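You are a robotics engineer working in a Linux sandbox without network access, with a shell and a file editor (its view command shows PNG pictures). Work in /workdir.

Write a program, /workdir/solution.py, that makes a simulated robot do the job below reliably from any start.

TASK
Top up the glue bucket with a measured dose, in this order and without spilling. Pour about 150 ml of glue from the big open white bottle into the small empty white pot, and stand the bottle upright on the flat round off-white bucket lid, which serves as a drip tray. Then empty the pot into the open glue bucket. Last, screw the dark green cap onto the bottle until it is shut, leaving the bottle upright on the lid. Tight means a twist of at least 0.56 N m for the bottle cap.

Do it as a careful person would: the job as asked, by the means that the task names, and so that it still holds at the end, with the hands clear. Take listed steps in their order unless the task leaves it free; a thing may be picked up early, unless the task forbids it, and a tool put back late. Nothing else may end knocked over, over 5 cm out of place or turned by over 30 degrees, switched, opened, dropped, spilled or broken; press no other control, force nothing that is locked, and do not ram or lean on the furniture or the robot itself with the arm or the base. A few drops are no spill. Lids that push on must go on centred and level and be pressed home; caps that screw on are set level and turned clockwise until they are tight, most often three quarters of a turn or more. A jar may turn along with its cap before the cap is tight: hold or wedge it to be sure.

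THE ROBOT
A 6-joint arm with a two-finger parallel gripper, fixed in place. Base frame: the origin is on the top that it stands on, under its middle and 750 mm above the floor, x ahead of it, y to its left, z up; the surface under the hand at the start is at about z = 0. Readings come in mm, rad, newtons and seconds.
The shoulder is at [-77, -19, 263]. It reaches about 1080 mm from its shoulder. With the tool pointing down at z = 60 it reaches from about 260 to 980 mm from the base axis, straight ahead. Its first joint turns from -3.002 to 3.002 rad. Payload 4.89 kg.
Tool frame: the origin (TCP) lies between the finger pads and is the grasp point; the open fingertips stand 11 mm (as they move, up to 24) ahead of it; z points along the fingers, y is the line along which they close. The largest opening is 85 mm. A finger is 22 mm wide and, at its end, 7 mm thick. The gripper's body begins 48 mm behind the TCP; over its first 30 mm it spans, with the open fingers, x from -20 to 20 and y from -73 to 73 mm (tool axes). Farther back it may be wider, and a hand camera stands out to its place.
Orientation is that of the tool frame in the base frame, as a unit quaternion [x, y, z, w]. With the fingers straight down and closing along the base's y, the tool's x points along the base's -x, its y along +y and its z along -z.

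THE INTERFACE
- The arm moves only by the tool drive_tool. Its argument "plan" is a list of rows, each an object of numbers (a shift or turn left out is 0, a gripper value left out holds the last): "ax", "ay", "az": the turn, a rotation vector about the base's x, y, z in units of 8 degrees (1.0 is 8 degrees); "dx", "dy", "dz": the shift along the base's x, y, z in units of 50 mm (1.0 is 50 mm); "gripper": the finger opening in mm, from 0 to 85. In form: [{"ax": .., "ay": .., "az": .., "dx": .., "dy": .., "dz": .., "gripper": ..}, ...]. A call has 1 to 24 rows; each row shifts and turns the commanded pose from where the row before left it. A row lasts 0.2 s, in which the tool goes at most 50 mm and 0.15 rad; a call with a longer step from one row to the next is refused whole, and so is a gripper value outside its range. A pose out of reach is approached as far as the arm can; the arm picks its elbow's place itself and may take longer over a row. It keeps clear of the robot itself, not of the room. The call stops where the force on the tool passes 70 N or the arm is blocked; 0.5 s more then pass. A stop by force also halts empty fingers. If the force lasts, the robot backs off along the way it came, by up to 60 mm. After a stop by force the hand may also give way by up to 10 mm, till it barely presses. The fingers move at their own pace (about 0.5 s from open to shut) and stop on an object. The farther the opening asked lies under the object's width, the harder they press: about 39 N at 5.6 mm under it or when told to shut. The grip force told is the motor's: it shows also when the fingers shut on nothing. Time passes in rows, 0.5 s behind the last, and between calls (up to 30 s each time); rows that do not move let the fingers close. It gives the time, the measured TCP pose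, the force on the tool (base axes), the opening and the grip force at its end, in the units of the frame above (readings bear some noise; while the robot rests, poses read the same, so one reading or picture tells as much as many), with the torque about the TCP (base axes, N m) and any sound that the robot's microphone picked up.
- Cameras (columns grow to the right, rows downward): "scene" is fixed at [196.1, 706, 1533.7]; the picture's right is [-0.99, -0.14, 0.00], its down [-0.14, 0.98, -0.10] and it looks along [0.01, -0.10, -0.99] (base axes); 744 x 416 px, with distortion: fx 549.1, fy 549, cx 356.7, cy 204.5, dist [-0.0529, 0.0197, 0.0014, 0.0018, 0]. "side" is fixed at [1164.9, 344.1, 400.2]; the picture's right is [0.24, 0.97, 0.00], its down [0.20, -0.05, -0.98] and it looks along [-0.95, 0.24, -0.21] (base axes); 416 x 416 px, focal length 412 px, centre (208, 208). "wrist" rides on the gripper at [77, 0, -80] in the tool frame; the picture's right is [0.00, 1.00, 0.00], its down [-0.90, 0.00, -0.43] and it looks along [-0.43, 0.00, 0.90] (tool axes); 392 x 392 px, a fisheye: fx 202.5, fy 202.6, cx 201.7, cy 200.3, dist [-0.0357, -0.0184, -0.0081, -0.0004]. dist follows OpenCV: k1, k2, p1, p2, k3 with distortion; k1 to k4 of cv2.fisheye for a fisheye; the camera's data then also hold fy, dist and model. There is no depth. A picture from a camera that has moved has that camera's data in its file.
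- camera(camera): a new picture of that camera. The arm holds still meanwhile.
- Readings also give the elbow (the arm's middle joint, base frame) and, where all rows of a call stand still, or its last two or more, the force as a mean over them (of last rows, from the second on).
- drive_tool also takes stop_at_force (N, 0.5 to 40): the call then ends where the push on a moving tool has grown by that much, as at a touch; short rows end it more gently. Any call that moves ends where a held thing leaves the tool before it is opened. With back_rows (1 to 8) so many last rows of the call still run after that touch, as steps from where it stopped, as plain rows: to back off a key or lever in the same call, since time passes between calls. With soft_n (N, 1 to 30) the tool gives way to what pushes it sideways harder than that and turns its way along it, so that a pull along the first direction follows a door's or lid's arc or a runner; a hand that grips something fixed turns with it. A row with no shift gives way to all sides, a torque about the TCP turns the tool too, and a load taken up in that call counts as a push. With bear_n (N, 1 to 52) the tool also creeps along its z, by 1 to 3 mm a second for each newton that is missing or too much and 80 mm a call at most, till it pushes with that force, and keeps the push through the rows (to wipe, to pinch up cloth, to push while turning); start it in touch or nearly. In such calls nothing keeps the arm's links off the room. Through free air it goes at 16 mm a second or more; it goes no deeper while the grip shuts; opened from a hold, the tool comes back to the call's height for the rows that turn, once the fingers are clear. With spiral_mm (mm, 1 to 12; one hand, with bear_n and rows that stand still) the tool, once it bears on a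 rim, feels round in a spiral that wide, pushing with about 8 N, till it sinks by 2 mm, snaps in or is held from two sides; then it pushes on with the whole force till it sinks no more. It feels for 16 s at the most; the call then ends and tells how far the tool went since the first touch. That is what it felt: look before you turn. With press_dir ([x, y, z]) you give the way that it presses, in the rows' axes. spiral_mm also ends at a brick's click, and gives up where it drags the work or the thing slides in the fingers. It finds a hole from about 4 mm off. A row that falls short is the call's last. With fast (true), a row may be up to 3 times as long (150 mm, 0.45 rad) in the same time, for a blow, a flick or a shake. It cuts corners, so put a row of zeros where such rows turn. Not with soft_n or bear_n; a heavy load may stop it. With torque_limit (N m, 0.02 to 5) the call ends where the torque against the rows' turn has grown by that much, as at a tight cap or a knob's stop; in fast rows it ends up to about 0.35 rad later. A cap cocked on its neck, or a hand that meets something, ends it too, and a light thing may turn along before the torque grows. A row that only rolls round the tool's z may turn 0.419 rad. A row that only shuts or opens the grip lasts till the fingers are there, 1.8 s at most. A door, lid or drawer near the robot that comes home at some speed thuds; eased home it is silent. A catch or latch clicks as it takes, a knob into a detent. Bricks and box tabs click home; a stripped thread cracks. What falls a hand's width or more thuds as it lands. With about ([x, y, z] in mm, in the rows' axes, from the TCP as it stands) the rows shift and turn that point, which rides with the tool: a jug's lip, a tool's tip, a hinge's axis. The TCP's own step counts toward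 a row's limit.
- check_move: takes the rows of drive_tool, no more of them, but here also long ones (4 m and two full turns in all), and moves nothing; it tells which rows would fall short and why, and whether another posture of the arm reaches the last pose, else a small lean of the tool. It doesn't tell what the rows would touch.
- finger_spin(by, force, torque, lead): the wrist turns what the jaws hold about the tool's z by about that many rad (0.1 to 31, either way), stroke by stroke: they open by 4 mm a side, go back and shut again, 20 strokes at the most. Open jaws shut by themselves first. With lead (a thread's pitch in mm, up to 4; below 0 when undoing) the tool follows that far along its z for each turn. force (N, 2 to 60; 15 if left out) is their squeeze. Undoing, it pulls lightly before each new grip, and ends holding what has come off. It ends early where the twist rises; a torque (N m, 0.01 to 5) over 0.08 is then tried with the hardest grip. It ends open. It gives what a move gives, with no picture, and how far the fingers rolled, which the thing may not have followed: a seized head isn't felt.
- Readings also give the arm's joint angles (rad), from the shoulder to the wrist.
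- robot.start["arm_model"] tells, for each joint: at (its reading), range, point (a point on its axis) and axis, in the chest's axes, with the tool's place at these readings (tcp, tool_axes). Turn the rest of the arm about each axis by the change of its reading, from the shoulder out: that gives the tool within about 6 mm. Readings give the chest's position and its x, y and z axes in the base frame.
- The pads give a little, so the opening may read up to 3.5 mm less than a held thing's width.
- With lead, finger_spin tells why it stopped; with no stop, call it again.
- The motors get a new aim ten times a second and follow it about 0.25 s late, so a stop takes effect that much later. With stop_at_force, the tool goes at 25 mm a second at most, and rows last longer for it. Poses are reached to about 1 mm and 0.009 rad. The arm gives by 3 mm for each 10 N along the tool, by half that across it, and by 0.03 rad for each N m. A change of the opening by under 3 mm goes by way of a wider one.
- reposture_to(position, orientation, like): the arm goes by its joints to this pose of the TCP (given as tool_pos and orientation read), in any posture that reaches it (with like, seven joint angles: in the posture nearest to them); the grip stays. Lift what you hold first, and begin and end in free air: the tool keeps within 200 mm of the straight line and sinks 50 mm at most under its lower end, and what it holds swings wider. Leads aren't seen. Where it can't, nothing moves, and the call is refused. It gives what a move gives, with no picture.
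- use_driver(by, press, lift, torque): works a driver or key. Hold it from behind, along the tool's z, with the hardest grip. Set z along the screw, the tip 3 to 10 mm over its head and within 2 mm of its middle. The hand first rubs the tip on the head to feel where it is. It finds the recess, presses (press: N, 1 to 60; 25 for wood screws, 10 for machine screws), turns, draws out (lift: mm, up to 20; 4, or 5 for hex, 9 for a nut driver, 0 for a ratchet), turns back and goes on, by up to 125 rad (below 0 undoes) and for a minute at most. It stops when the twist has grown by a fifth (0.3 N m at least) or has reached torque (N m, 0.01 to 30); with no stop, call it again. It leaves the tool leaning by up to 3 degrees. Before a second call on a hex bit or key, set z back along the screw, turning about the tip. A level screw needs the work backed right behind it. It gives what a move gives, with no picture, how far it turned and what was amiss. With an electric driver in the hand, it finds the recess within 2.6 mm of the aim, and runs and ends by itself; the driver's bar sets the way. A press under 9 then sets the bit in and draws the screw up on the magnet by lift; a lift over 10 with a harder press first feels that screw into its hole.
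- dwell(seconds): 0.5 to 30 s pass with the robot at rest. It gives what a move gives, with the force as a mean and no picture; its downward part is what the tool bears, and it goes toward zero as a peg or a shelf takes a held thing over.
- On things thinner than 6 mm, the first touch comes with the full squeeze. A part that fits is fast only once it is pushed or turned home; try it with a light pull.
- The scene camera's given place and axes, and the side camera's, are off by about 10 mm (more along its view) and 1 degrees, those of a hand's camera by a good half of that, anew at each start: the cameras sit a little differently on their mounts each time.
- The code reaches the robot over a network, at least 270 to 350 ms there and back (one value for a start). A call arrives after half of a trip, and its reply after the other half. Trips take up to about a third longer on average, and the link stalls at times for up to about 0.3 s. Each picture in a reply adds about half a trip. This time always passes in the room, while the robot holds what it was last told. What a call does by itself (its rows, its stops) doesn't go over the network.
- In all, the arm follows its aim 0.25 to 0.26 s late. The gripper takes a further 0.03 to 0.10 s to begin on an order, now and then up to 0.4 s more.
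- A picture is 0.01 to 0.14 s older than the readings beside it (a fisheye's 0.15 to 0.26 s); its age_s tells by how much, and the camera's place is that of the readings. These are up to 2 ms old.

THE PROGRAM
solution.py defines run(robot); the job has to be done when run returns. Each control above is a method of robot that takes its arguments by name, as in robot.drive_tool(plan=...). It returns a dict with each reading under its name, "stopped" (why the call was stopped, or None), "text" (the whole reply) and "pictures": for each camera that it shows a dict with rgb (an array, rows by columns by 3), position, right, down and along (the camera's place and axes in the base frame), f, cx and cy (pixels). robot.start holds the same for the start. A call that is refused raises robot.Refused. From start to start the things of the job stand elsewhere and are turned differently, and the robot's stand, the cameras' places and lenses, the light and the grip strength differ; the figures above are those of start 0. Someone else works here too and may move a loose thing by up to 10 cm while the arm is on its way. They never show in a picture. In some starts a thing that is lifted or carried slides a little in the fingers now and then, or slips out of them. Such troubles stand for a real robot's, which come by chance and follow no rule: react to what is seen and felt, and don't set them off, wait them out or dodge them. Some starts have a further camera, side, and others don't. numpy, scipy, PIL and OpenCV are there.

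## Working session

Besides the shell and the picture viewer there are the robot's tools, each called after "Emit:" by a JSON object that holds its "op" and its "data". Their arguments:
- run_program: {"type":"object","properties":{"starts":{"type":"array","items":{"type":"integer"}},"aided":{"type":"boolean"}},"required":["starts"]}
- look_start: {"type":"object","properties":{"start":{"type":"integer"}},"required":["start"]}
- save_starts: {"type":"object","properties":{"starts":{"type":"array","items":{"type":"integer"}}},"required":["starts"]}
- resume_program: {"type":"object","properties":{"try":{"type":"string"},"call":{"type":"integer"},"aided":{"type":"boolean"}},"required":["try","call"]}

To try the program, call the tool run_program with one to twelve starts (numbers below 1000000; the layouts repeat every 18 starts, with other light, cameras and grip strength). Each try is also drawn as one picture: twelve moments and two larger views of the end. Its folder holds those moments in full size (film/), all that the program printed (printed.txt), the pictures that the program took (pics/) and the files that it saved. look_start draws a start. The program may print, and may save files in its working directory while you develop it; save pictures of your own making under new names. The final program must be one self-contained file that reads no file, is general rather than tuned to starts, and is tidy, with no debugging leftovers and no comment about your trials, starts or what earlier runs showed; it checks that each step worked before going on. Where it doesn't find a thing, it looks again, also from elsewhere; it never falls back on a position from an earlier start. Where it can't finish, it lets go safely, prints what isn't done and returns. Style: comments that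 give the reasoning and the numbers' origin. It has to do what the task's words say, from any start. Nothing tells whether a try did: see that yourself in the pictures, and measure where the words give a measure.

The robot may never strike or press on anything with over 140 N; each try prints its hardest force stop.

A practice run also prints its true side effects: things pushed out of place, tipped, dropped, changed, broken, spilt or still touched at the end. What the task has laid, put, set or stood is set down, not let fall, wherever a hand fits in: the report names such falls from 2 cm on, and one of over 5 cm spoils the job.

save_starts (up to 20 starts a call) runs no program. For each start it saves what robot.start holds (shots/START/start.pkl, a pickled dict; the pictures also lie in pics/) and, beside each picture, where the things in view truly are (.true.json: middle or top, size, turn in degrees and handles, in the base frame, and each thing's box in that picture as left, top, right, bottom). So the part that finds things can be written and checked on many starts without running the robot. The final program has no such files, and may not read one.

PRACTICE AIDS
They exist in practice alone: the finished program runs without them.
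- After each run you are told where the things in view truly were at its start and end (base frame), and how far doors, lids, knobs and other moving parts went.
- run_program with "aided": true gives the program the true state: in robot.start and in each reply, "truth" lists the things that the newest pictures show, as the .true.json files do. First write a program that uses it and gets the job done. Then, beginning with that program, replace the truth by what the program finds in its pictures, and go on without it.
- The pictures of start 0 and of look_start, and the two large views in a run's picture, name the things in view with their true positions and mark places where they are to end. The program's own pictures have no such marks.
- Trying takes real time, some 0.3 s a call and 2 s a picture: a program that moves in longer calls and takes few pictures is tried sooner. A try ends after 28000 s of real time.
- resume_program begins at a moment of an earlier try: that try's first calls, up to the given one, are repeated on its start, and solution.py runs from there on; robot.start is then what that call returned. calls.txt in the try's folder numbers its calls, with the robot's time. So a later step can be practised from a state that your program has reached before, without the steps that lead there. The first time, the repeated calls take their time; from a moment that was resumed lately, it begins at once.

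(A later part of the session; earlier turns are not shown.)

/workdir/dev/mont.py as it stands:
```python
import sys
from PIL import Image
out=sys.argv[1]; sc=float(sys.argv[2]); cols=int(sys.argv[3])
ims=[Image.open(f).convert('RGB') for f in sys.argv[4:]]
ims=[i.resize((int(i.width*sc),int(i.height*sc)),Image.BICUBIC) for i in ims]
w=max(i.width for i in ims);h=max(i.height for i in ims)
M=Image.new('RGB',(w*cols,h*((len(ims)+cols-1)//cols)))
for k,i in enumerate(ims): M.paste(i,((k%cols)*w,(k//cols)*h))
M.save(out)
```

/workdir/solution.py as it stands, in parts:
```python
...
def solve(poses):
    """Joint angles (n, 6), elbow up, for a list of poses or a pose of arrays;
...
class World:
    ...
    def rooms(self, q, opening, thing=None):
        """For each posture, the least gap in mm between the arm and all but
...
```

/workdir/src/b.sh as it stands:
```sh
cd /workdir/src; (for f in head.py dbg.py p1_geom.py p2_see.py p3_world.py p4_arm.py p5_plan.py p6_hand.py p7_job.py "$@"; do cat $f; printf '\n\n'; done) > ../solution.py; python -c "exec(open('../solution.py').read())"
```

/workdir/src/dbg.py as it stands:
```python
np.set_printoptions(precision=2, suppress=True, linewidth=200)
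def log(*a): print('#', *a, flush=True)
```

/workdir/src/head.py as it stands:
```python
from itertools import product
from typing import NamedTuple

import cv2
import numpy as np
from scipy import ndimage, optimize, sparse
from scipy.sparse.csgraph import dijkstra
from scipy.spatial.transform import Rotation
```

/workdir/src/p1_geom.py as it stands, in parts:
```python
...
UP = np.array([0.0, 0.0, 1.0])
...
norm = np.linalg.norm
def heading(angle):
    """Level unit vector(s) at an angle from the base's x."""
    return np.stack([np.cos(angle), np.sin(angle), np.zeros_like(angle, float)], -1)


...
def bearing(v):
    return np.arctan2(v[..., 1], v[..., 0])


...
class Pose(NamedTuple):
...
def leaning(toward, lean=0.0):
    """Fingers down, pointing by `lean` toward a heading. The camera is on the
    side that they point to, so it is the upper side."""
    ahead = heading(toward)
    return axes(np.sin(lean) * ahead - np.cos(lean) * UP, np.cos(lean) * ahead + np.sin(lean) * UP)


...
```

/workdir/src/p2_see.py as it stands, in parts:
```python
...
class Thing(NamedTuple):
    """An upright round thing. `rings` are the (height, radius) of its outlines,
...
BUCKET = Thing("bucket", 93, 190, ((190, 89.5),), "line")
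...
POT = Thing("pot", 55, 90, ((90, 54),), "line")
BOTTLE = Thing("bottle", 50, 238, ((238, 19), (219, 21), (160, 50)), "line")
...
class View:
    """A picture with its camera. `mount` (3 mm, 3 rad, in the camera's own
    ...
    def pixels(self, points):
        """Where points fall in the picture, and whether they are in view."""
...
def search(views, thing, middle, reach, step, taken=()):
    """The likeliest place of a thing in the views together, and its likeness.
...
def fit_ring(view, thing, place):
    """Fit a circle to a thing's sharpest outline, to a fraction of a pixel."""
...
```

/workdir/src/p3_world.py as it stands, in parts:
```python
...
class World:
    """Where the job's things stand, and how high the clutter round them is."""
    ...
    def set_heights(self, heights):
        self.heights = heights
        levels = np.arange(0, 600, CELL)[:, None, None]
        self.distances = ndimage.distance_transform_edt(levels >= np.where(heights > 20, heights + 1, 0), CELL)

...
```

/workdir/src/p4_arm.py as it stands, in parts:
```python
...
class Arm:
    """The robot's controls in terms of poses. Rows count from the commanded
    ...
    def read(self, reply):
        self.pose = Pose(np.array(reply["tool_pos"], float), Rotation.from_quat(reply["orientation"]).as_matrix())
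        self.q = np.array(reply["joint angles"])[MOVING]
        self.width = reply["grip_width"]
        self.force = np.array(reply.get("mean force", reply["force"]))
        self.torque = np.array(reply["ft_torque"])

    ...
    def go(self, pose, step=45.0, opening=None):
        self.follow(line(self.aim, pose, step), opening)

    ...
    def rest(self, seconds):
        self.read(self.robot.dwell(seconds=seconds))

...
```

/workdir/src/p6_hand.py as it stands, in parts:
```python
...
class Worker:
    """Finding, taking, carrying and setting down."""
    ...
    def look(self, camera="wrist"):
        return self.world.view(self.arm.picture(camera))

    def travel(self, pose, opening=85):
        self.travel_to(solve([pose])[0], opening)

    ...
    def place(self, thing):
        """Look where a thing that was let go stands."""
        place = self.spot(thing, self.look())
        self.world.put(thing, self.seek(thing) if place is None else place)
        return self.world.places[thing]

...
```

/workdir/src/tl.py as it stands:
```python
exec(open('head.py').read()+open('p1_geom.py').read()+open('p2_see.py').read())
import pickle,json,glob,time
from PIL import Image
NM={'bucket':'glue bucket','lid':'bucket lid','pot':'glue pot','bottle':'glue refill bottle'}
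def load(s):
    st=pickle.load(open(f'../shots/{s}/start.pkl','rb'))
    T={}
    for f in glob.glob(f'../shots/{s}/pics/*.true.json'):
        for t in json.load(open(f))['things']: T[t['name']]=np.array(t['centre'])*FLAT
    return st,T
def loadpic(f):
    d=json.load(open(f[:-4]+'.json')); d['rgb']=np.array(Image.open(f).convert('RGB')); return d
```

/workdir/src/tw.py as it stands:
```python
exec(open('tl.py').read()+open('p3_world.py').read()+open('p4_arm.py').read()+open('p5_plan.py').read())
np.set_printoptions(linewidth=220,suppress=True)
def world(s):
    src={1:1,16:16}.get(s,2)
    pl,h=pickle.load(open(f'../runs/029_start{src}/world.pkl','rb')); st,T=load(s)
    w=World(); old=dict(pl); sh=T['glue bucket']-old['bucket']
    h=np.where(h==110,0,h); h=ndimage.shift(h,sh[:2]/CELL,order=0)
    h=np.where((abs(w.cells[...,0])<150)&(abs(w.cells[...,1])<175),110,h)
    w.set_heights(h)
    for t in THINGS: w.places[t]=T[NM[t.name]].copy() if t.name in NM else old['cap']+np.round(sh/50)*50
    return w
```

View /tmp/m.png

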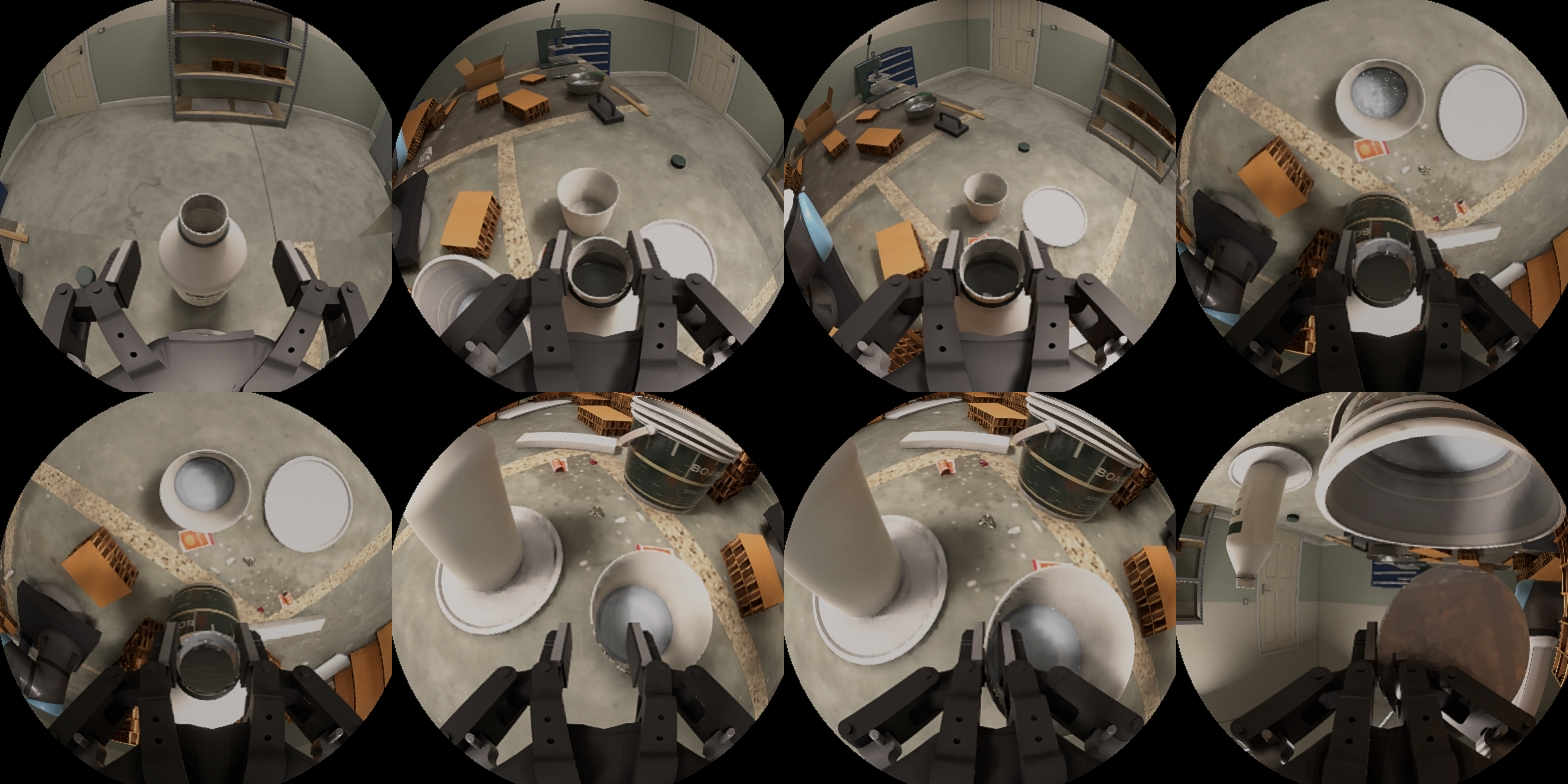

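```bash
cd /workdir; ls runs/030_start16/pics/*wrist.png | xargs -n1 basename | tr '\n' ' '; grep -v "spot" runs/030_start16/printed.txt | cut -c1-130 | head -30; python dev/mont.py /tmp/m.png 0.5 8 runs/030_start16/pics/*wrist.png
```

```text
000_wrist.png 002_wrist.png 005_wrist.png 007_wrist.png 010_wrist.png 013_wrist.png 015_wrist.png 018_wrist.png 021_wrist.png 023_wrist.png 026_wrist.png 028_wrist.png 031_wrist.png 034_wrist.png 038_wrist.png 041_wrist.png 043_wrist.png 046_wrist.png 063_wrist.png 067_wrist.png 069_wrist.png 072_wrist.png 082_wrist.png 084_wrist.png 090_wrist.png 094_wrist.png 099_wrist.png 105_wrist.png 110_wrist.png 117_wrist.png 124_wrist.png 128_wrist.png 130_wrist.png 133_wrist.png 143_wrist.png 149_wrist.png 151_wrist.png 154_wrist.png 156_wrist.png 165_wrist.png Looking for the pot from elsewhere.
Looking for the lid from elsewhere.
# done: find the things {'lid': array([520.  , 180.01,   0.  ]), 'bucket': array([531.16, 478.  ,   0.  ]), 'bottle': array([706.7
# grasp pot 7.9 [-0.07  0.04  0.11] [-0.    0.34  0.5 ]
# touch pot [784.75 332.15   0.89] [-0.8 -1.   1.6] 7.9
# grasp bottle 38.9 [0.28 0.99 0.23] [-0.5  0.4  0. ]
# neck 37.3 [-0.02 -0.04  0.02]
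# neck 37.0 [-0.01 -0.03 -0.04]
# at45 [-5.4  2.  -6.1] [-1.27  2.08  4.1 ]
# at78 [-1.2  2.3 -3.2] [-0.95 -0.13  3.43]
# peak 88.72 brink 83.80 poured 85.7 full 11.53 36.2
# neck 36.2 [ 0.03  0.   -0.03]
# at45 [-5.3  2.3 -6.8] [-1.57  1.88  4.3 ]
# at78 [-0.8  0.7 -3.1] [-0.81 -0.15  3.48]
# peak 89.76 brink 84.89 poured 146.2 full 11.53 36.2
# done: pour 150 ml into the pot {'lid': array([520.  , 180.01,   0.  ]), 'bucket': array([531.16, 478.  ,   0.  ]), 'bottle': arr
# touch bottle [519.31 179.15  15.9 ] [-0.6 -0.2 -7.4] 36.2
# done: stand the bottle on the lid {'lid': array([520.  , 180.01,   0.  ]), 'bucket': array([531.16, 478.  ,   0.  ]), 'bottle': 
The cap has been moved.
# grasp pot 9.4 [-0.32 -0.04  0.53] [-0.44  0.38  0.  ]
# pot weight 2.2 [-0.07  0.11  0.  ]
# pot left 0.28 8.6
# pot left 0.23 8.6
# pot left 0.27 8.6
# pot left 0.29 8.4
# touch pot [785.21 331.89   0.91] [-0.9 -0.2  2. ] 8.4
# done: empty the pot into the bucket {'lid': array([520.  , 180.01,   0.  ]), 'bucket': array([531.16, 478.  ,   0.  ]), 'bottle'
```

View /tmp/m.png

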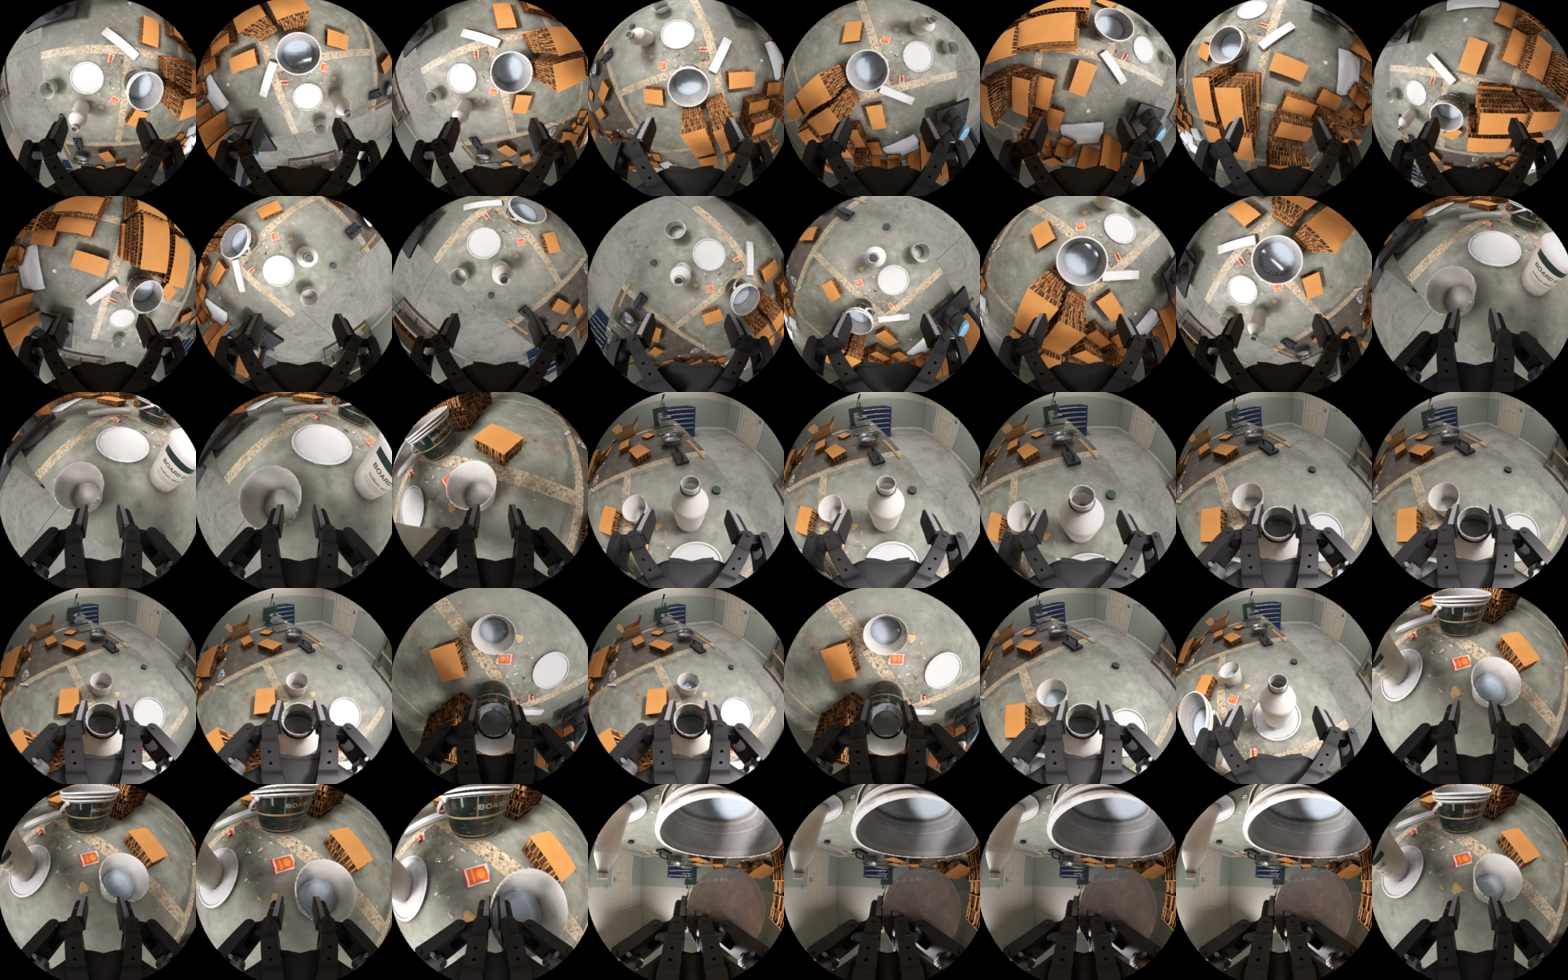

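```bash
cd /workdir; python - <<'EOF'
from PIL import Image
P='runs/030_start16/pics/'
ims=[]
for f,c in (('063',(160,190)),('130',(250,190)),('165',(250,190)),('143',(270,240))):
    im=Image.open(P+f+'_wrist.png').convert('RGB'); h=70 if f!='143' else 95
    ims.append(im.crop((c[0]-h,c[1]-h,c[0]+h,c[1]+h)).resize((400,400),Image.BICUBIC))
o=Image.new('RGB',(1600,400))
for i,im in enumerate(ims): o.paste(im,(400*i,0))
o.save('/tmp/m.png')
EOF
```

```text
(no output)
```

View /tmp/m.png

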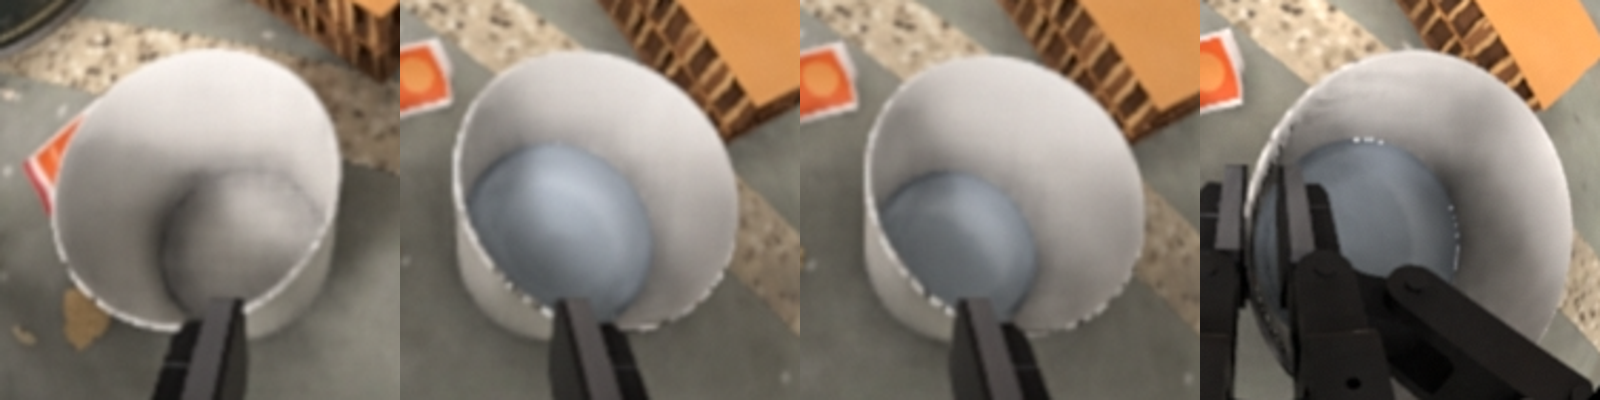

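```bash
cd /workdir/src; cat > lvl.py <<'EOF'
exec(open('tl.py').read())
import sys
def level(f, place):
    v=View(loadpic(f)); p,_=search([v],POT,place,30,2.); fit=fit_ring(v,POT,p); p=fit.place
    rgb=v.rgb; blue=np.float32((rgb[...,2]-rgb[...,0])/(rgb.sum(-1)+30)); dark=rgb.max(-1)<60
    sp=heading(np.arange(120)*2*np.pi/120); best=[]
    for z in np.arange(-4,40,0.25):
        for r in np.arange(38,52,0.2):
            P=p+z*UP
            uv1,s1=v.pixels((P+sp*(r-1.2))[None]); uv2,s2=v.pixels((P+sp*(r+1.2))[None])
            # visible through the mouth
            Q=P+sp*r; t=(90-z)/(v.place[2]-z); vis=(norm((Q+(v.place-Q)*t-p)[:,:2],axis=1)<50)&s1[0]&s2[0]
            a=cv2.remap(blue,uv1,None,1)[0]-cv2.remap(blue,uv2,None,1)[0]
            best.append((a[vis].mean() if vis.sum()>30 else -1,z,r,vis.sum()))
    b=max(best); return 'rim r %.1f | score %.3f z %.2f r %.1f n %d'%(fit.radius,*b)
if __name__=='__main__':
  for f in ('110','128','130','133','165'): print(16,f,level(f'../runs/030_start16/pics/{f}_wrist.png',np.array([785,333,0.])))
  for f in ('092','113','116','149'): print(0,f,level(f'../runs/030_start0/pics/{f}_wrist.png',np.array([122,542,3.])*[1,1,0]))
EOF
python lvl.py
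```

```text
16 110 rim r 53.5 | score 0.024 z 23.75 r 44.4 n 120
16 128 rim r 54.8 | score 0.021 z 28.00 r 45.4 n 69
16 130 rim r 54.8 | score 0.021 z 27.25 r 45.8 n 68
16 133 rim r 54.6 | score 0.023 z 25.25 r 46.8 n 56
16 165 rim r 54.6 | score 0.020 z 7.50 r 41.8 n 68
0 092 rim r 54.3 | score 0.020 z 39.75 r 40.8 n 120
0 113 rim r 54.3 | score 0.024 z 31.50 r 43.6 n 70
0 116 rim r 54.5 | score 0.028 z 27.75 r 45.2 n 60
0 149 rim r 54.2 | score 0.003 z 15.25 r 38.8 n 81
```

```bash
cd /workdir/src; sed -n 118,130p ../runs/030_start16/calls.txt | cut -c1-100; tail -3 ../runs/030_start16/calls.txt | cut -c1-100; cat > x3.py <<'EOF'
def run(robot):
    w = Worker.__new__(Worker); w.arm = Arm(robot); w.world = World(); w.world.set_heights(w.world.heights * 0)
    w.world.places = {POT: np.array([785, 333, 0.]), BOTTLE: np.array([519, 179, 9.]), BUCKET: np.array([531, 477, 0.])}
    P = w.world.places[POT]
    w.travel(Pose(P + 200 * UP, leaning(0.3)))
    for t in (0.3, 1.87, -1.27):
        for off, z in ((77, 125), (50, 125), (20, 130), (105, 125), (77, 200)):
            w.arm.go(Pose(P - off * heading(t) + z * UP, leaning(t))); w.arm.rest(0.5); w.look()
EOF
bash b.sh x3.py
```

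```text
118 279.2 s dwell
119 279.6 s camera
120 285.0 s drive_tool
121 286.1 s drive_tool
122 287.1 s drive_tool
123 293.0 s drive_tool
124 293.3 s camera
125 299.4 s dwell
126 299.7 s camera
127 305.8 s dwell
128 306.1 s camera
129 312.2 s dwell
130 312.6 s camera
136 334.9 s drive_tool
137 336.8 s drive_tool
138 337.2 s camera
```

```bash
cd /workdir; sed -n 92,112p runs/030_start16/calls.txt | cut -c1-100 | tr '\n' ';'
```

```text
92 214.8 s dwell;93 227.6 s dwell;94 231.5 s drive_tool;95 231.9 s camera;96 232.4 s camera;97 235.6 s drive_tool;98 237.8 s drive_tool;99 239.0 s drive_tool;100 240.8 s drive_tool;101 242.7 s drive_tool;102 243.1 s camera;103 250.9 s drive_tool;104 255.4 s drive_tool;105 255.7 s camera;106 256.3 s camera;107 257.1 s camera;108 258.8 s drive_tool;109 259.8 s drive_tool;110 260.2 s camera;111 261.5 s drive_tool;112 262.6 s drive_tool;
```

Emit:
{"op": "resume_program", "data": {"try": "runs/030_start16", "call": 107}}

```text
start 16: the program crashed; ended at 257 s after 0 calls; force stops 0; side effects: none; picture: runs/031_start16/film.png
truly, at the start (base frame, mm): glue refill bottle middle [707.0, 140.0, 119.0], turned 18.0 degrees; glue pot middle [559.0, -57.0, 45.0], turned 105.0 degrees; bucket lid middle [520.0, 180.0, 5.0], turned 0.0 degrees; glue bucket middle [531.0, 477.0, 95.0], turned 8.0 degrees
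truly, at the end (base frame, mm): glue refill bottle middle [519.0, 179.0, 128.0], turned 25.0 degrees; glue pot middle [784.0, 333.0, 45.0], turned 84.0 degrees; bucket lid middle [520.0, 180.0, 4.0], turned 0.0 degrees; glue bucket middle [531.0, 477.0, 95.0], turned 8.0 degrees; paper scrap middle [717.0, 269.0, 2.0], turned 0.0 degrees; empty sachet middle [666.0, 352.0, 4.0], its own corners [[630.0, 338.0, 0.0], [670.0, 313.0, 3.0], [694.0, 360.0, 1.0], [661.0, 391.0, 0.0]], 95% lying open; paper scrap middle [582.0, 342.0, 2.0], turned 0.0 degrees; foil scrap middle [554.0, 315.0, 3.0], turned 0.0 degrees; bottle cap middle [800.0, -30.0, 8.0], turned 0.0 degrees; skew-cut two-ply offcut middle [781.0, 517.0, 30.0], turned -108.0 degrees; iron weight middle [1100.0, 65.0, 38.0], turned 4.0 degrees; bucket handle middle [478.0, 469.0, 94.0], turned to -135.0 degrees (shut -135.0, open 135.0); empty sachet middle [398.0, 318.0, 5.0], its own corners [[420.0, 299.0, 0.0], [428.0, 324.0, 1.0], [379.0, 342.0, 4.0], [369.0, 308.0, 0.0]], 76% lying open; wrapper scrap middle [415.0, 386.0, 3.0], turned 0.0 degrees
truly, parts that move: bucket handle turns from -135 (shut) to 135 (open) degrees: -135 at the start, -135 to -135 on the way, -135 at the end
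Traceback (most recent call last):
  File "solution.py", line 1165, in run
    w.travel(Pose(P + 200 * UP, leaning(0.3)))
    ~~~~~~~~^^^^^^^^^^^^^^^^^^^^^^^^^^^^^^^^^^
  File "solution.py", line 784, in travel
    self.travel_to(solve([pose])[0], opening)
    ~~~~~~~~~~~~~~^^^^^^^^^^^^^^^^^^^^^^^^^^^
  File "solution.py", line 789, in travel_to
    raise Trouble("no free way for the hand")
<run_path>.Trouble: no free way for the hand
```

Emit:
{"op": "resume_program", "data": {"try": "runs/030_start16", "call": 138}}

```text
start 16: the program crashed; ended at 338 s after 0 calls; force stops 0; side effects: none; picture: runs/032_start16/film.png
truly, at the start (base frame, mm): glue refill bottle middle [707.0, 140.0, 119.0], turned 18.0 degrees; glue pot middle [559.0, -57.0, 45.0], turned 105.0 degrees; bucket lid middle [520.0, 180.0, 5.0], turned 0.0 degrees; glue bucket middle [531.0, 477.0, 95.0], turned 8.0 degrees
truly, at the end (base frame, mm): glue refill bottle middle [519.0, 179.0, 128.0], turned 25.0 degrees; glue pot middle [785.0, 335.0, 45.0], turned 84.0 degrees; bucket lid middle [520.0, 180.0, 4.0], turned 0.0 degrees; glue bucket middle [531.0, 477.0, 95.0], turned 8.0 degrees; paper scrap middle [717.0, 269.0, 2.0], turned 0.0 degrees; empty sachet middle [666.0, 352.0, 4.0], its own corners [[630.0, 338.0, 0.0], [670.0, 313.0, 3.0], [694.0, 360.0, 1.0], [661.0, 391.0, 0.0]], 95% lying open; paper scrap middle [582.0, 342.0, 2.0], turned 0.0 degrees; foil scrap middle [554.0, 315.0, 3.0], turned 0.0 degrees; bottle cap middle [800.0, -30.0, 8.0], turned 0.0 degrees; skew-cut two-ply offcut middle [781.0, 517.0, 30.0], turned -108.0 degrees; iron weight middle [1100.0, 65.0, 38.0], turned 4.0 degrees; bucket handle middle [478.0, 469.0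, 94.0], turned to -135.0 degrees (shut -135.0, open 135.0); empty sachet middle [398.0, 318.0, 5.0], its own corners [[420.0, 299.0, 0.0], [428.0, 324.0, 1.0], [379.0, 342.0, 4.0], [369.0, 308.0, 0.0]], 76% lying open; wrapper scrap middle [415.0, 386.0, 3.0], turned 0.0 degrees
truly, parts that move: bucket handle turns from -135 (shut) to 135 (open) degrees: -135 at the start, -135 to -135 on the way, -135 at the end
Traceback (most recent call last):
  File "solution.py", line 1165, in run
    w.travel(Pose(P + 200 * UP, leaning(0.3)))
    ~~~~~~~~^^^^^^^^^^^^^^^^^^^^^^^^^^^^^^^^^^
  File "solution.py", line 784, in travel
    self.travel_to(solve([pose])[0], opening)
    ~~~~~~~~~~~~~~^^^^^^^^^^^^^^^^^^^^^^^^^^^
  File "solution.py", line 789, in travel_to
    raise Trouble("no free way for the hand")
<run_path>.Trouble: no free way for the hand
```

```bash
cd /workdir/src; wc -l ../solution.py; cat > /tmp/t.py <<'EOF'
exec(open('tw.py').read())
w=World(); w.set_heights(w.heights*0); w.places = {POT: np.array([785, 333, 0.]), BOTTLE: np.array([519, 179, 9.]), BUCKET: np.array([531, 477, 0.])}
print(w.distances.min(), w.distances.max())
P=w.places[POT]; q=solve([Pose(P+200*UP,leaning(.3))]); print(q,w.rooms(q,85))
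for t in (.3,1.87,-1.27,3.44): print(solve([Pose(P+200*UP,leaning(t))]))
EOF
python /tmp/t.py
```

```text
1170 ../solution.py
15.0 3321.475575704268
[[0.26270143 0.81996171 1.03765762 1.85761933 1.57079633 3.10429408]] [-1000.]
[[0.26270143 0.81996171 1.03765762 1.85761933 1.57079633 3.10429408]]
[[0.26270143 0.81996171 1.03765762 1.85761933 1.57079633 1.53429408]]
[[ 0.26270143  0.81996171  1.03765762  1.85761933  1.57079633 -1.60889123]]
[[ 0.26270143  0.81996171  1.03765762  1.85761933  1.57079633 -0.03570592]]
```

```bash
cd /workdir/src; sed -i 's/leaning(0.3)))/leaning(1.87)))/; s/for t in (0.3, 1.87, -1.27)/for t in (1.87, 3.44, 5.01)/' x3.py; bash b.sh x3.py
```

```text
(no output)
```

Emit:
{"op": "resume_program", "data": {"try": "runs/030_start16", "call": 107}}

```text
start 16: the program ran to its end; ended at 315 s after 46 calls; force stops 0; side effects: none; picture: runs/033_start16/film.png
truly, at the start (base frame, mm): glue refill bottle middle [707.0, 140.0, 119.0], turned 18.0 degrees; glue pot middle [559.0, -57.0, 45.0], turned 105.0 degrees; bucket lid middle [520.0, 180.0, 5.0], turned 0.0 degrees; glue bucket middle [531.0, 477.0, 95.0], turned 8.0 degrees
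truly, at the end (base frame, mm): glue refill bottle middle [519.0, 179.0, 128.0], turned 25.0 degrees; glue pot middle [784.0, 333.0, 45.0], turned 84.0 degrees; bucket lid middle [520.0, 180.0, 4.0], turned 0.0 degrees; glue bucket middle [531.0, 477.0, 95.0], turned 8.0 degrees; skew-cut two-ply offcut middle [781.0, 517.0, 30.0], turned -108.0 degrees; empty sachet middle [666.0, 352.0, 4.0], its own corners [[630.0, 338.0, 0.0], [670.0, 313.0, 3.0], [694.0, 360.0, 1.0], [661.0, 391.0, 0.0]], 95% lying open; paper scrap middle [717.0, 269.0, 2.0], turned 0.0 degrees; paper scrap middle [685.0, 247.0, 2.0], turned 0.0 degrees; paper scrap middle [582.0, 342.0, 2.0], turned 0.0 degrees; foil scrap middle [554.0, 315.0, 3.0], turned 0.0 degrees; bucket handle middle [478.0, 469.0, 94.0], turned to -135.0 degrees (shut -135.0, open 135.0); honeycomb pad middle [544.0, 701.0, 164.0], turned 96.0 degrees; honeycomb pad middle [544.0, 704.0, 194.0], turned 97.0 degrees; honeycomb pad middle [543.0, 706.0, 224.0], turned 97.0 degrees; honeycomb pad middle [540.0, 707.0, 254.0], turned 98.0 degrees; honeycomb pad middle [545.0, 713.0, 135.0], turned 97.0 degrees
truly, parts that move: bucket handle turns from -135 (shut) to 135 (open) degrees: -135 at the start, -135 to -135 on the way, -135 at the end
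```

Emit:
{"op": "resume_program", "data": {"try": "runs/030_start16", "call": 138}}

```text
start 16: the program ran to its end; ended at 394 s after 46 calls; force stops 0; side effects: none; picture: runs/034_start16/film.png
truly, at the start (base frame, mm): glue refill bottle middle [707.0, 140.0, 119.0], turned 18.0 degrees; glue pot middle [559.0, -57.0, 45.0], turned 105.0 degrees; bucket lid middle [520.0, 180.0, 5.0], turned 0.0 degrees; glue bucket middle [531.0, 477.0, 95.0], turned 8.0 degrees
truly, at the end (base frame, mm): glue refill bottle middle [519.0, 179.0, 128.0], turned 25.0 degrees; glue pot middle [785.0, 335.0, 45.0], turned 84.0 degrees; bucket lid middle [520.0, 180.0, 4.0], turned 0.0 degrees; glue bucket middle [531.0, 477.0, 95.0], turned 8.0 degrees; skew-cut two-ply offcut middle [781.0, 517.0, 30.0], turned -108.0 degrees; empty sachet middle [666.0, 352.0, 4.0], its own corners [[630.0, 338.0, 0.0], [670.0, 313.0, 3.0], [694.0, 360.0, 1.0], [661.0, 391.0, 0.0]], 95% lying open; paper scrap middle [717.0, 269.0, 2.0], turned 0.0 degrees; paper scrap middle [685.0, 247.0, 2.0], turned 0.0 degrees; paper scrap middle [582.0, 342.0, 2.0], turned 0.0 degrees; foil scrap middle [554.0, 315.0, 3.0], turned 0.0 degrees; bucket handle middle [478.0, 469.0, 94.0], turned to -135.0 degrees (shut -135.0, open 135.0); honeycomb pad middle [544.0, 701.0, 164.0], turned 96.0 degrees; honeycomb pad middle [544.0, 704.0, 194.0], turned 97.0 degrees; honeycomb pad middle [543.0, 706.0, 224.0], turned 97.0 degrees; honeycomb pad middle [540.0, 707.0, 254.0], turned 98.0 degrees; honeycomb pad middle [545.0, 713.0, 135.0], turned 97.0 degrees
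truly, parts that move: bucket handle turns from -135 (shut) to 135 (open) degrees: -135 at the start, -135 to -135 on the way, -135 at the end
```

```bash
cd /workdir/src; cat > lvl2.py <<'EOF'
exec(open('tl.py').read())
for run in ('033','034'):
    data=[]
    for f in sorted(glob.glob(f'../runs/{run}_start16/pics/*wrist.png')):
        v=View(loadpic(f))
        if v.place[2]>300 or abs(v.place[0]-785)>70: continue
        p,_=search([v],POT,np.array([785,333,0.]),20,1.5); fit=fit_ring(v,POT,p); p=fit.place
        rgb=cv2.GaussianBlur(v.rgb,(0,0),.7); blue=np.float32((rgb[...,2]-rgb[...,0])/(rgb.sum(-1)+30)); g=np.float32(np.log(rgb.sum(-1)+30))
        data.append((v,p,blue,g)); print(f[-13:],v.place.round(),p.round(1),'%.1f %.2f'%(fit.radius,fit.share))
    sp=heading(np.arange(120)*2*np.pi/120); best=[]
    for z in np.arange(-2,34,0.5):
        for r in np.arange(39,50,0.2):
            tot=[]
            for v,p,blue,g in data:
                P=p+z*UP
                uv1,s1=v.pixels((P+sp*(r-.8))[None]); uv2,s2=v.pixels((P+sp*(r+.8))[None])
                Q=P+sp*r; t=(90-z)/(v.place[2]-z); vis=(norm((Q+(v.place-Q)*t-p)[:,:2],axis=1)<50)&s1[0]&s2[0]
                tot.append((cv2.remap(blue,uv1,None,1)[0]-cv2.remap(blue,uv2,None,1)[0])[vis])
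            best.append((np.concatenate(tot).mean(),z,r))
    print(run,np.round(sorted(best)[::-1][:4],4))
EOF
python lvl2.py; cat ../shots/16/pics/000_scene.true.json | python -c "
import json,sys
for t in json.load(sys.stdin)['things']: print({k:v for k,v in t.items() if k!='box'})"
```

```text
136_wrist.png [783. 228. 268.] [782.6 338.    0. ] 54.7 0.72
140_wrist.png [786. 332. 204.] [785.9 336.5   0. ] 54.5 0.78
143_wrist.png [776. 357. 204.] [785.6 336.7   0. ] 53.9 0.54
147_wrist.png [767. 387. 211.] [784.6 337.3   0. ] 53.6 0.71
150_wrist.png [794. 308. 206.] [785.7 337.    0. ] 54.5 0.57
153_wrist.png [784. 333. 280.] [784.9 337.9   0. ] 53.9 0.86
156_wrist.png [784. 333. 204.] [780.5 334.3   0. ] 53.9 0.98
160_wrist.png [758. 324. 204.] [780.3 334.1   0. ] 53.7 0.96
163_wrist.png [729. 317. 212.] [780.4 334.1   0. ] 53.6 0.92
166_wrist.png [810. 342. 206.] [780.2 334.5   0. ] 54.1 0.70
169_wrist.png [783. 336. 282.] [779.2 334.2   0. ] 53.9 1.00
173_wrist.png [784. 332. 207.] [782.8 329.6   0. ] 54.0 0.99
176_wrist.png [792. 306. 206.] [782.7 329.7   0. ] 53.8 0.96
179_wrist.png [801. 279. 212.] [783.1 329.4   0. ] 53.5 0.86
182_wrist.png [777. 356. 205.] [782.8 329.5   0. ] 54.3 0.73
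185_wrist.png [785. 332. 280.] [782.9 328.4   0. ] 53.9 1.00
033 [[1.57e-02 2.45e+01 4.52e+01]
 [1.57e-02 2.50e+01 4.50e+01]
 [1.57e-02 2.40e+01 4.52e+01]
 [1.57e-02 2.35e+01 4.54e+01]]
173_wrist.png [780. 227. 269.] [783.  339.4   0. ] 54.6 0.69
177_wrist.png [786. 333. 202.] [786.2 337.5   0. ] 54.5 0.76
180_wrist.png [779. 359. 203.] [786.4 337.7   0. ] 54.0 0.52
183_wrist.png [770. 387. 208.] [784.9 338.4   0. ] 53.5 0.68
186_wrist.png [794. 305. 205.] [786.3 338.2   0. ] 54.5 0.46
190_wrist.png [787. 333. 279.] [785.9 338.7   0. ] 53.9 0.97
193_wrist.png [786. 333. 205.] [780.9 335.6   0. ] 53.9 0.99
196_wrist.png [760. 325. 206.] [780.8 335.4   0. ] 53.7 0.94
199_wrist.png [732. 317. 209.] [781.  335.3   0. ] 53.6 0.86
202_wrist.png [814. 342. 206.] [781.  335.8   0. ] 54.1 0.67
206_wrist.png [786. 333. 281.] [779.8 335.4   0. ] 53.9 1.00
209_wrist.png [786. 332. 205.] [783.  330.5   0. ] 54.0 0.97
212_wrist.png [795. 307. 205.] [783.6 330.8   0. ] 53.8 0.89
215_wrist.png [805. 279. 209.] [784.  330.6   0. ] 53.6 0.84
218_wrist.png [778. 360. 204.] [783.1 330.5   0. ] 54.2 0.71
221_wrist.png [786. 334. 280.] [783.9 329.6   0. ] 53.9 1.00
034 [[1.50e-03 1.05e+01 4.08e+01]
 [1.50e-03 1.10e+01 4.08e+01]
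 [1.50e-03 1.20e+01 4.06e+01]
 [1.50e-03 1.25e+01 4.06e+01]]
{'name': 'glue refill bottle', 'centre': [707.0, 140.0, 119.0], 'size': [100.0, 100.0, 238.0], 'yaw': 18.0, 'tilt': 0, 'foot_top_z': [0.0, 238.0]}
{'name': 'glue pot', 'centre': [559.0, -57.0, 45.0], 'size': [110.0, 107.0, 90.0], 'yaw': 105.0, 'tilt': 0, 'foot_top_z': [0.0, 90.0]}
{'name': 'bucket lid', 'centre': [520.0, 180.0, 5.0], 'size': [202.0, 202.0, 9.0], 'yaw': 0.0, 'tilt': 0, 'foot_top_z': [0.0, 9.0]}
{'name': 'glue bucket', 'centre': [531.0, 477.0, 95.0], 'size': [185.0, 182.0, 190.0], 'yaw': 8.0, 'tilt': 0, 'foot_top_z': [0.0, 190.0]}
```

```bash
cd /workdir; python - <<'EOF'
from PIL import Image
o=Image.new('RGB',(1560,1040))
for j,(r,fs) in enumerate((('033',('156','163','169')),('034',('193','199','206')))):
  for i,f in enumerate(fs):
    im=Image.open(f'runs/{r}_start16/pics/{f}_wrist.png').convert('RGB')
    o.paste(im.crop((72,0,332,260)).resize((520,520),Image.BICUBIC),(520*i,520*j))
o.save('/tmp/m.png')
EOF
```

```text
(no output)
```

View /tmp/m.png

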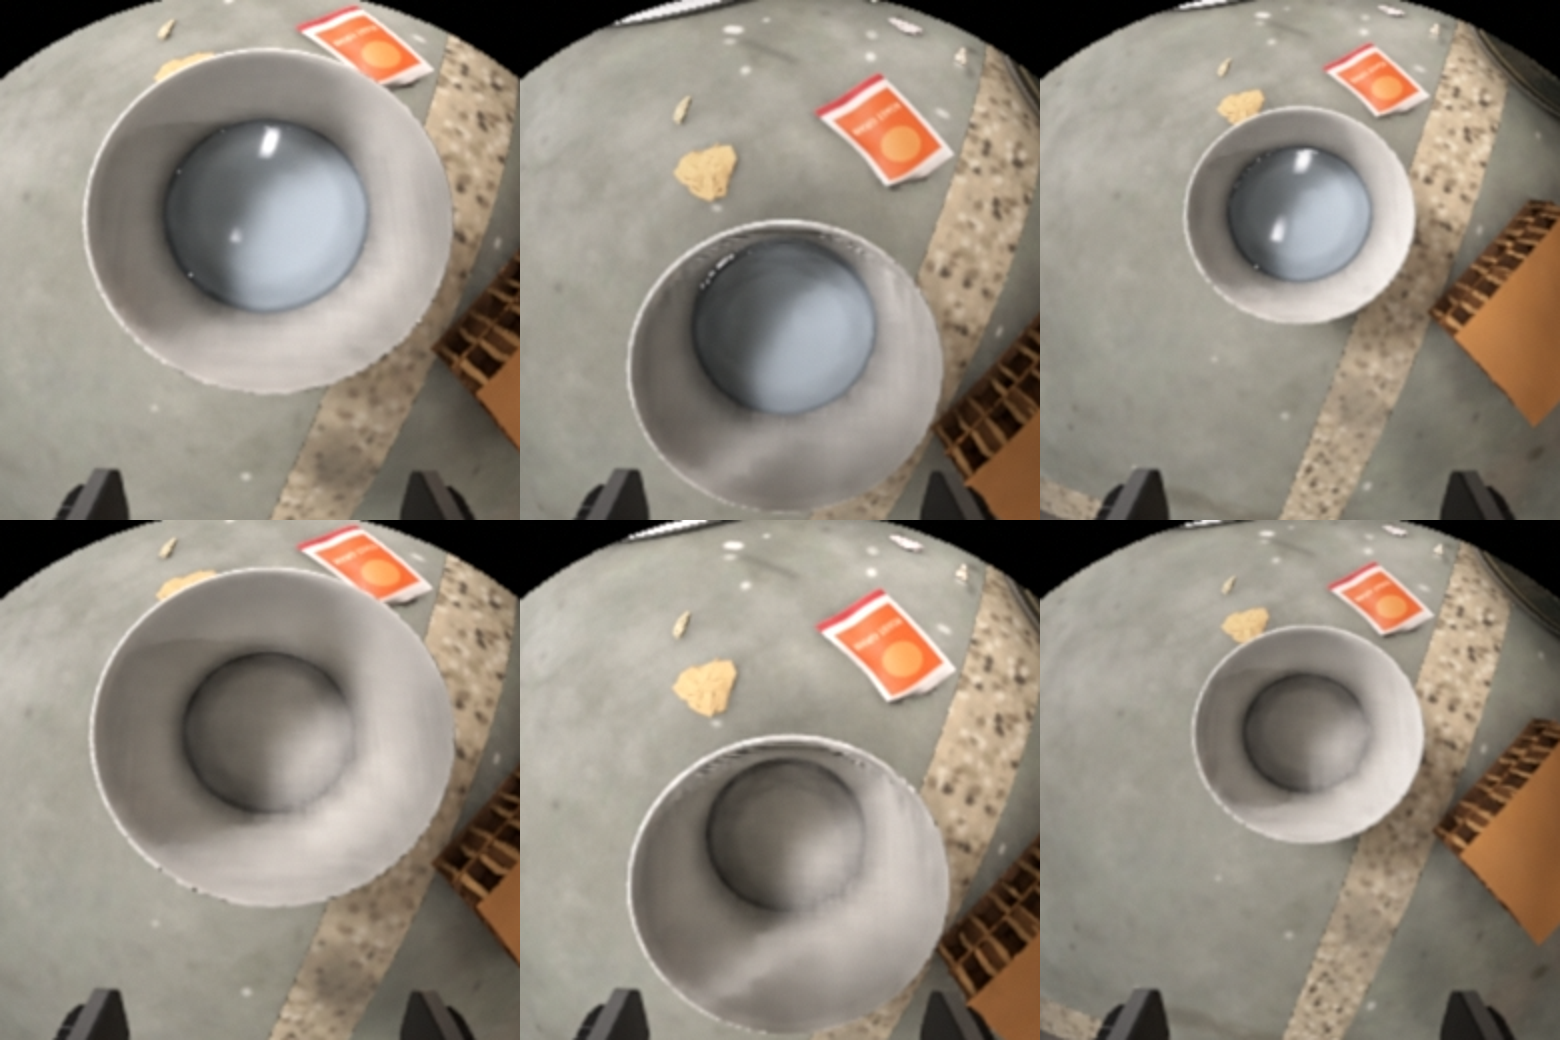

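```bash
cd /workdir/src; cat > lvl2.py <<'EOF'
exec(open('tl.py').read())
sp=heading(np.arange(180)*2*np.pi/180)
for run,fs in (('033',('140','156','173','153','169','185')),('034',('177','193','209','190','206','221'))):
    for f in fs:
        v=View(loadpic(f'../runs/{run}_start16/pics/{f}_wrist.png'))
        p,_=search([v],POT,np.array([785,333,0.]),20,1.5); fit=fit_ring(v,POT,p); p=fit.place
        rgb=v.rgb; blue=np.float32((rgb[...,2]-rgb[...,0])/(rgb.sum(-1)+30)); g=np.float32(np.log(rgb.sum(-1)+30))
        z=25 if run=='033' else 2; best=None
        rs=np.arange(36,52,.1)
        for dx in np.arange(-3,3.1,.5):
          for dy in np.arange(-3,3.1,.5):
            uv,s=v.pixels(p+[dx,dy,z]+sp[:,None]*rs[:,None])
            prof=cv2.remap(blue if run=='033' else g,uv,None,cv2.INTER_CUBIC).mean(0)
            resp=-ndimage.gaussian_filter1d(prof,5,order=1) if run=='033' else ndimage.gaussian_filter1d(prof,8,order=2)
            k=resp[25:-25].argmax()+25
            if best is None or resp[k]>best[0]: best=(resp[k],rs[k],dx,dy)
        print(run,f,'h %.1f rim %.2f'%(v.place[2],fit.radius),'r at z=%d: %.1f'%(z,best[1]),best[2:])
EOF
python lvl2.py
```

```text
033 140 h 204.4 rim 54.54 r at z=25: 45.3 (np.float64(-0.5), np.float64(1.5))
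033 156 h 203.6 rim 53.86 r at z=25: 45.0 (np.float64(-0.5), np.float64(0.5))
033 173 h 206.6 rim 53.98 r at z=25: 44.9 (np.float64(0.5), np.float64(-0.5))
033 153 h 279.8 rim 53.86 r at z=25: 45.1 (np.float64(0.0), np.float64(1.5))
033 169 h 281.8 rim 53.89 r at z=25: 44.9 (np.float64(-1.0), np.float64(0.0))
033 185 h 280.2 rim 53.89 r at z=25: 44.8 (np.float64(0.5), np.float64(-0.5))
034 177 h 202.5 rim 54.46 r at z=2: 42.0 (np.float64(-0.5), np.float64(2.5))
034 193 h 205.4 rim 53.90 r at z=2: 41.6 (np.float64(-1.0), np.float64(0.0))
034 209 h 205.4 rim 53.96 r at z=2: 41.6 (np.float64(0.5), np.float64(-1.0))
034 190 h 279.4 rim 53.94 r at z=2: 41.7 (np.float64(-0.5), np.float64(2.0))
034 206 h 281.0 rim 53.92 r at z=2: 41.4 (np.float64(-1.5), np.float64(0.0))
034 221 h 280.3 rim 53.87 r at z=2: 41.4 (np.float64(0.5), np.float64(-1.0))
```

```bash
cd /workdir/src; cat > t10.py <<'EOF'
exec(open('tw.py').read())
MOUTH=Thing("mouth",19,0,((0,18.3),),"line")
def mouth(v,guess):
    place,score=max((search([v],MOUTH,guess-d*UP,14,0.8) for d in (0,5,10,15)),key=lambda x:x[1])
    fit=fit_ring(v,MOUTH,place)
    return v.place+(fit.place-v.place)*18.3/fit.radius,score,fit.share,place[2]-guess[2]
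for run,fs in (('030_start0',('062','065','071','075','087','100')),('030_start16',('082','084','090','094','105','117'))):
    for f in fs:
        pic=loadpic(f'../runs/{run}/pics/{f}_wrist.png'); v=View(pic)
        y=np.array(pic['right']); al=np.array(pic['along']); dn=np.array(pic['down']); z=0.9022*al-0.4313*dn; x=np.cross(y,z)
        tcp=np.array(pic['position'])-77*x+80*z; t=bearing(z); g=tcp+5.5*UP
        m,s,sh,d=mouth(v,g); e=m-g
        print(run,f,'ahead %.1f left %.1f up %.1f'%(e@heading(t),e@heading(t+np.pi/2),e[2]),'score %.2f share %.2f d %d'%(s,sh,d))
EOF
python t10.py
```

```text
030_start0 062 ahead 0.6 left -3.4 up -10.4 score 0.78 share 0.84 d -5
030_start0 065 ahead 0.6 left -3.4 up -10.4 score 0.78 share 0.84 d -5
030_start0 071 ahead 0.4 left -3.4 up -10.3 score 0.79 share 0.89 d -5
030_start0 075 ahead 0.4 left -3.4 up -10.3 score 0.79 share 0.88 d -5
030_start0 087 ahead -0.8 left -3.5 up -10.3 score 0.79 share 0.76 d -15
030_start0 100 ahead -0.4 left -3.3 up -11.2 score 0.76 share 0.72 d -10
030_start16 082 ahead 3.2 left -1.6 up -4.2 score 0.81 share 0.93 d 0
030_start16 084 ahead 3.2 left -1.6 up -4.2 score 0.81 share 0.92 d 0
030_start16 090 ahead -2.7 left -0.7 up -12.6 score 0.79 share 0.50 d -15
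030_start16 094 ahead -2.6 left -0.7 up -12.8 score 0.79 share 0.51 d -15
030_start16 105 ahead 2.3 left -1.6 up -5.0 score 0.76 share 0.74 d -10
030_start16 117 ahead 2.5 left -1.6 up -5.6 score 0.79 share 0.88 d -5
```

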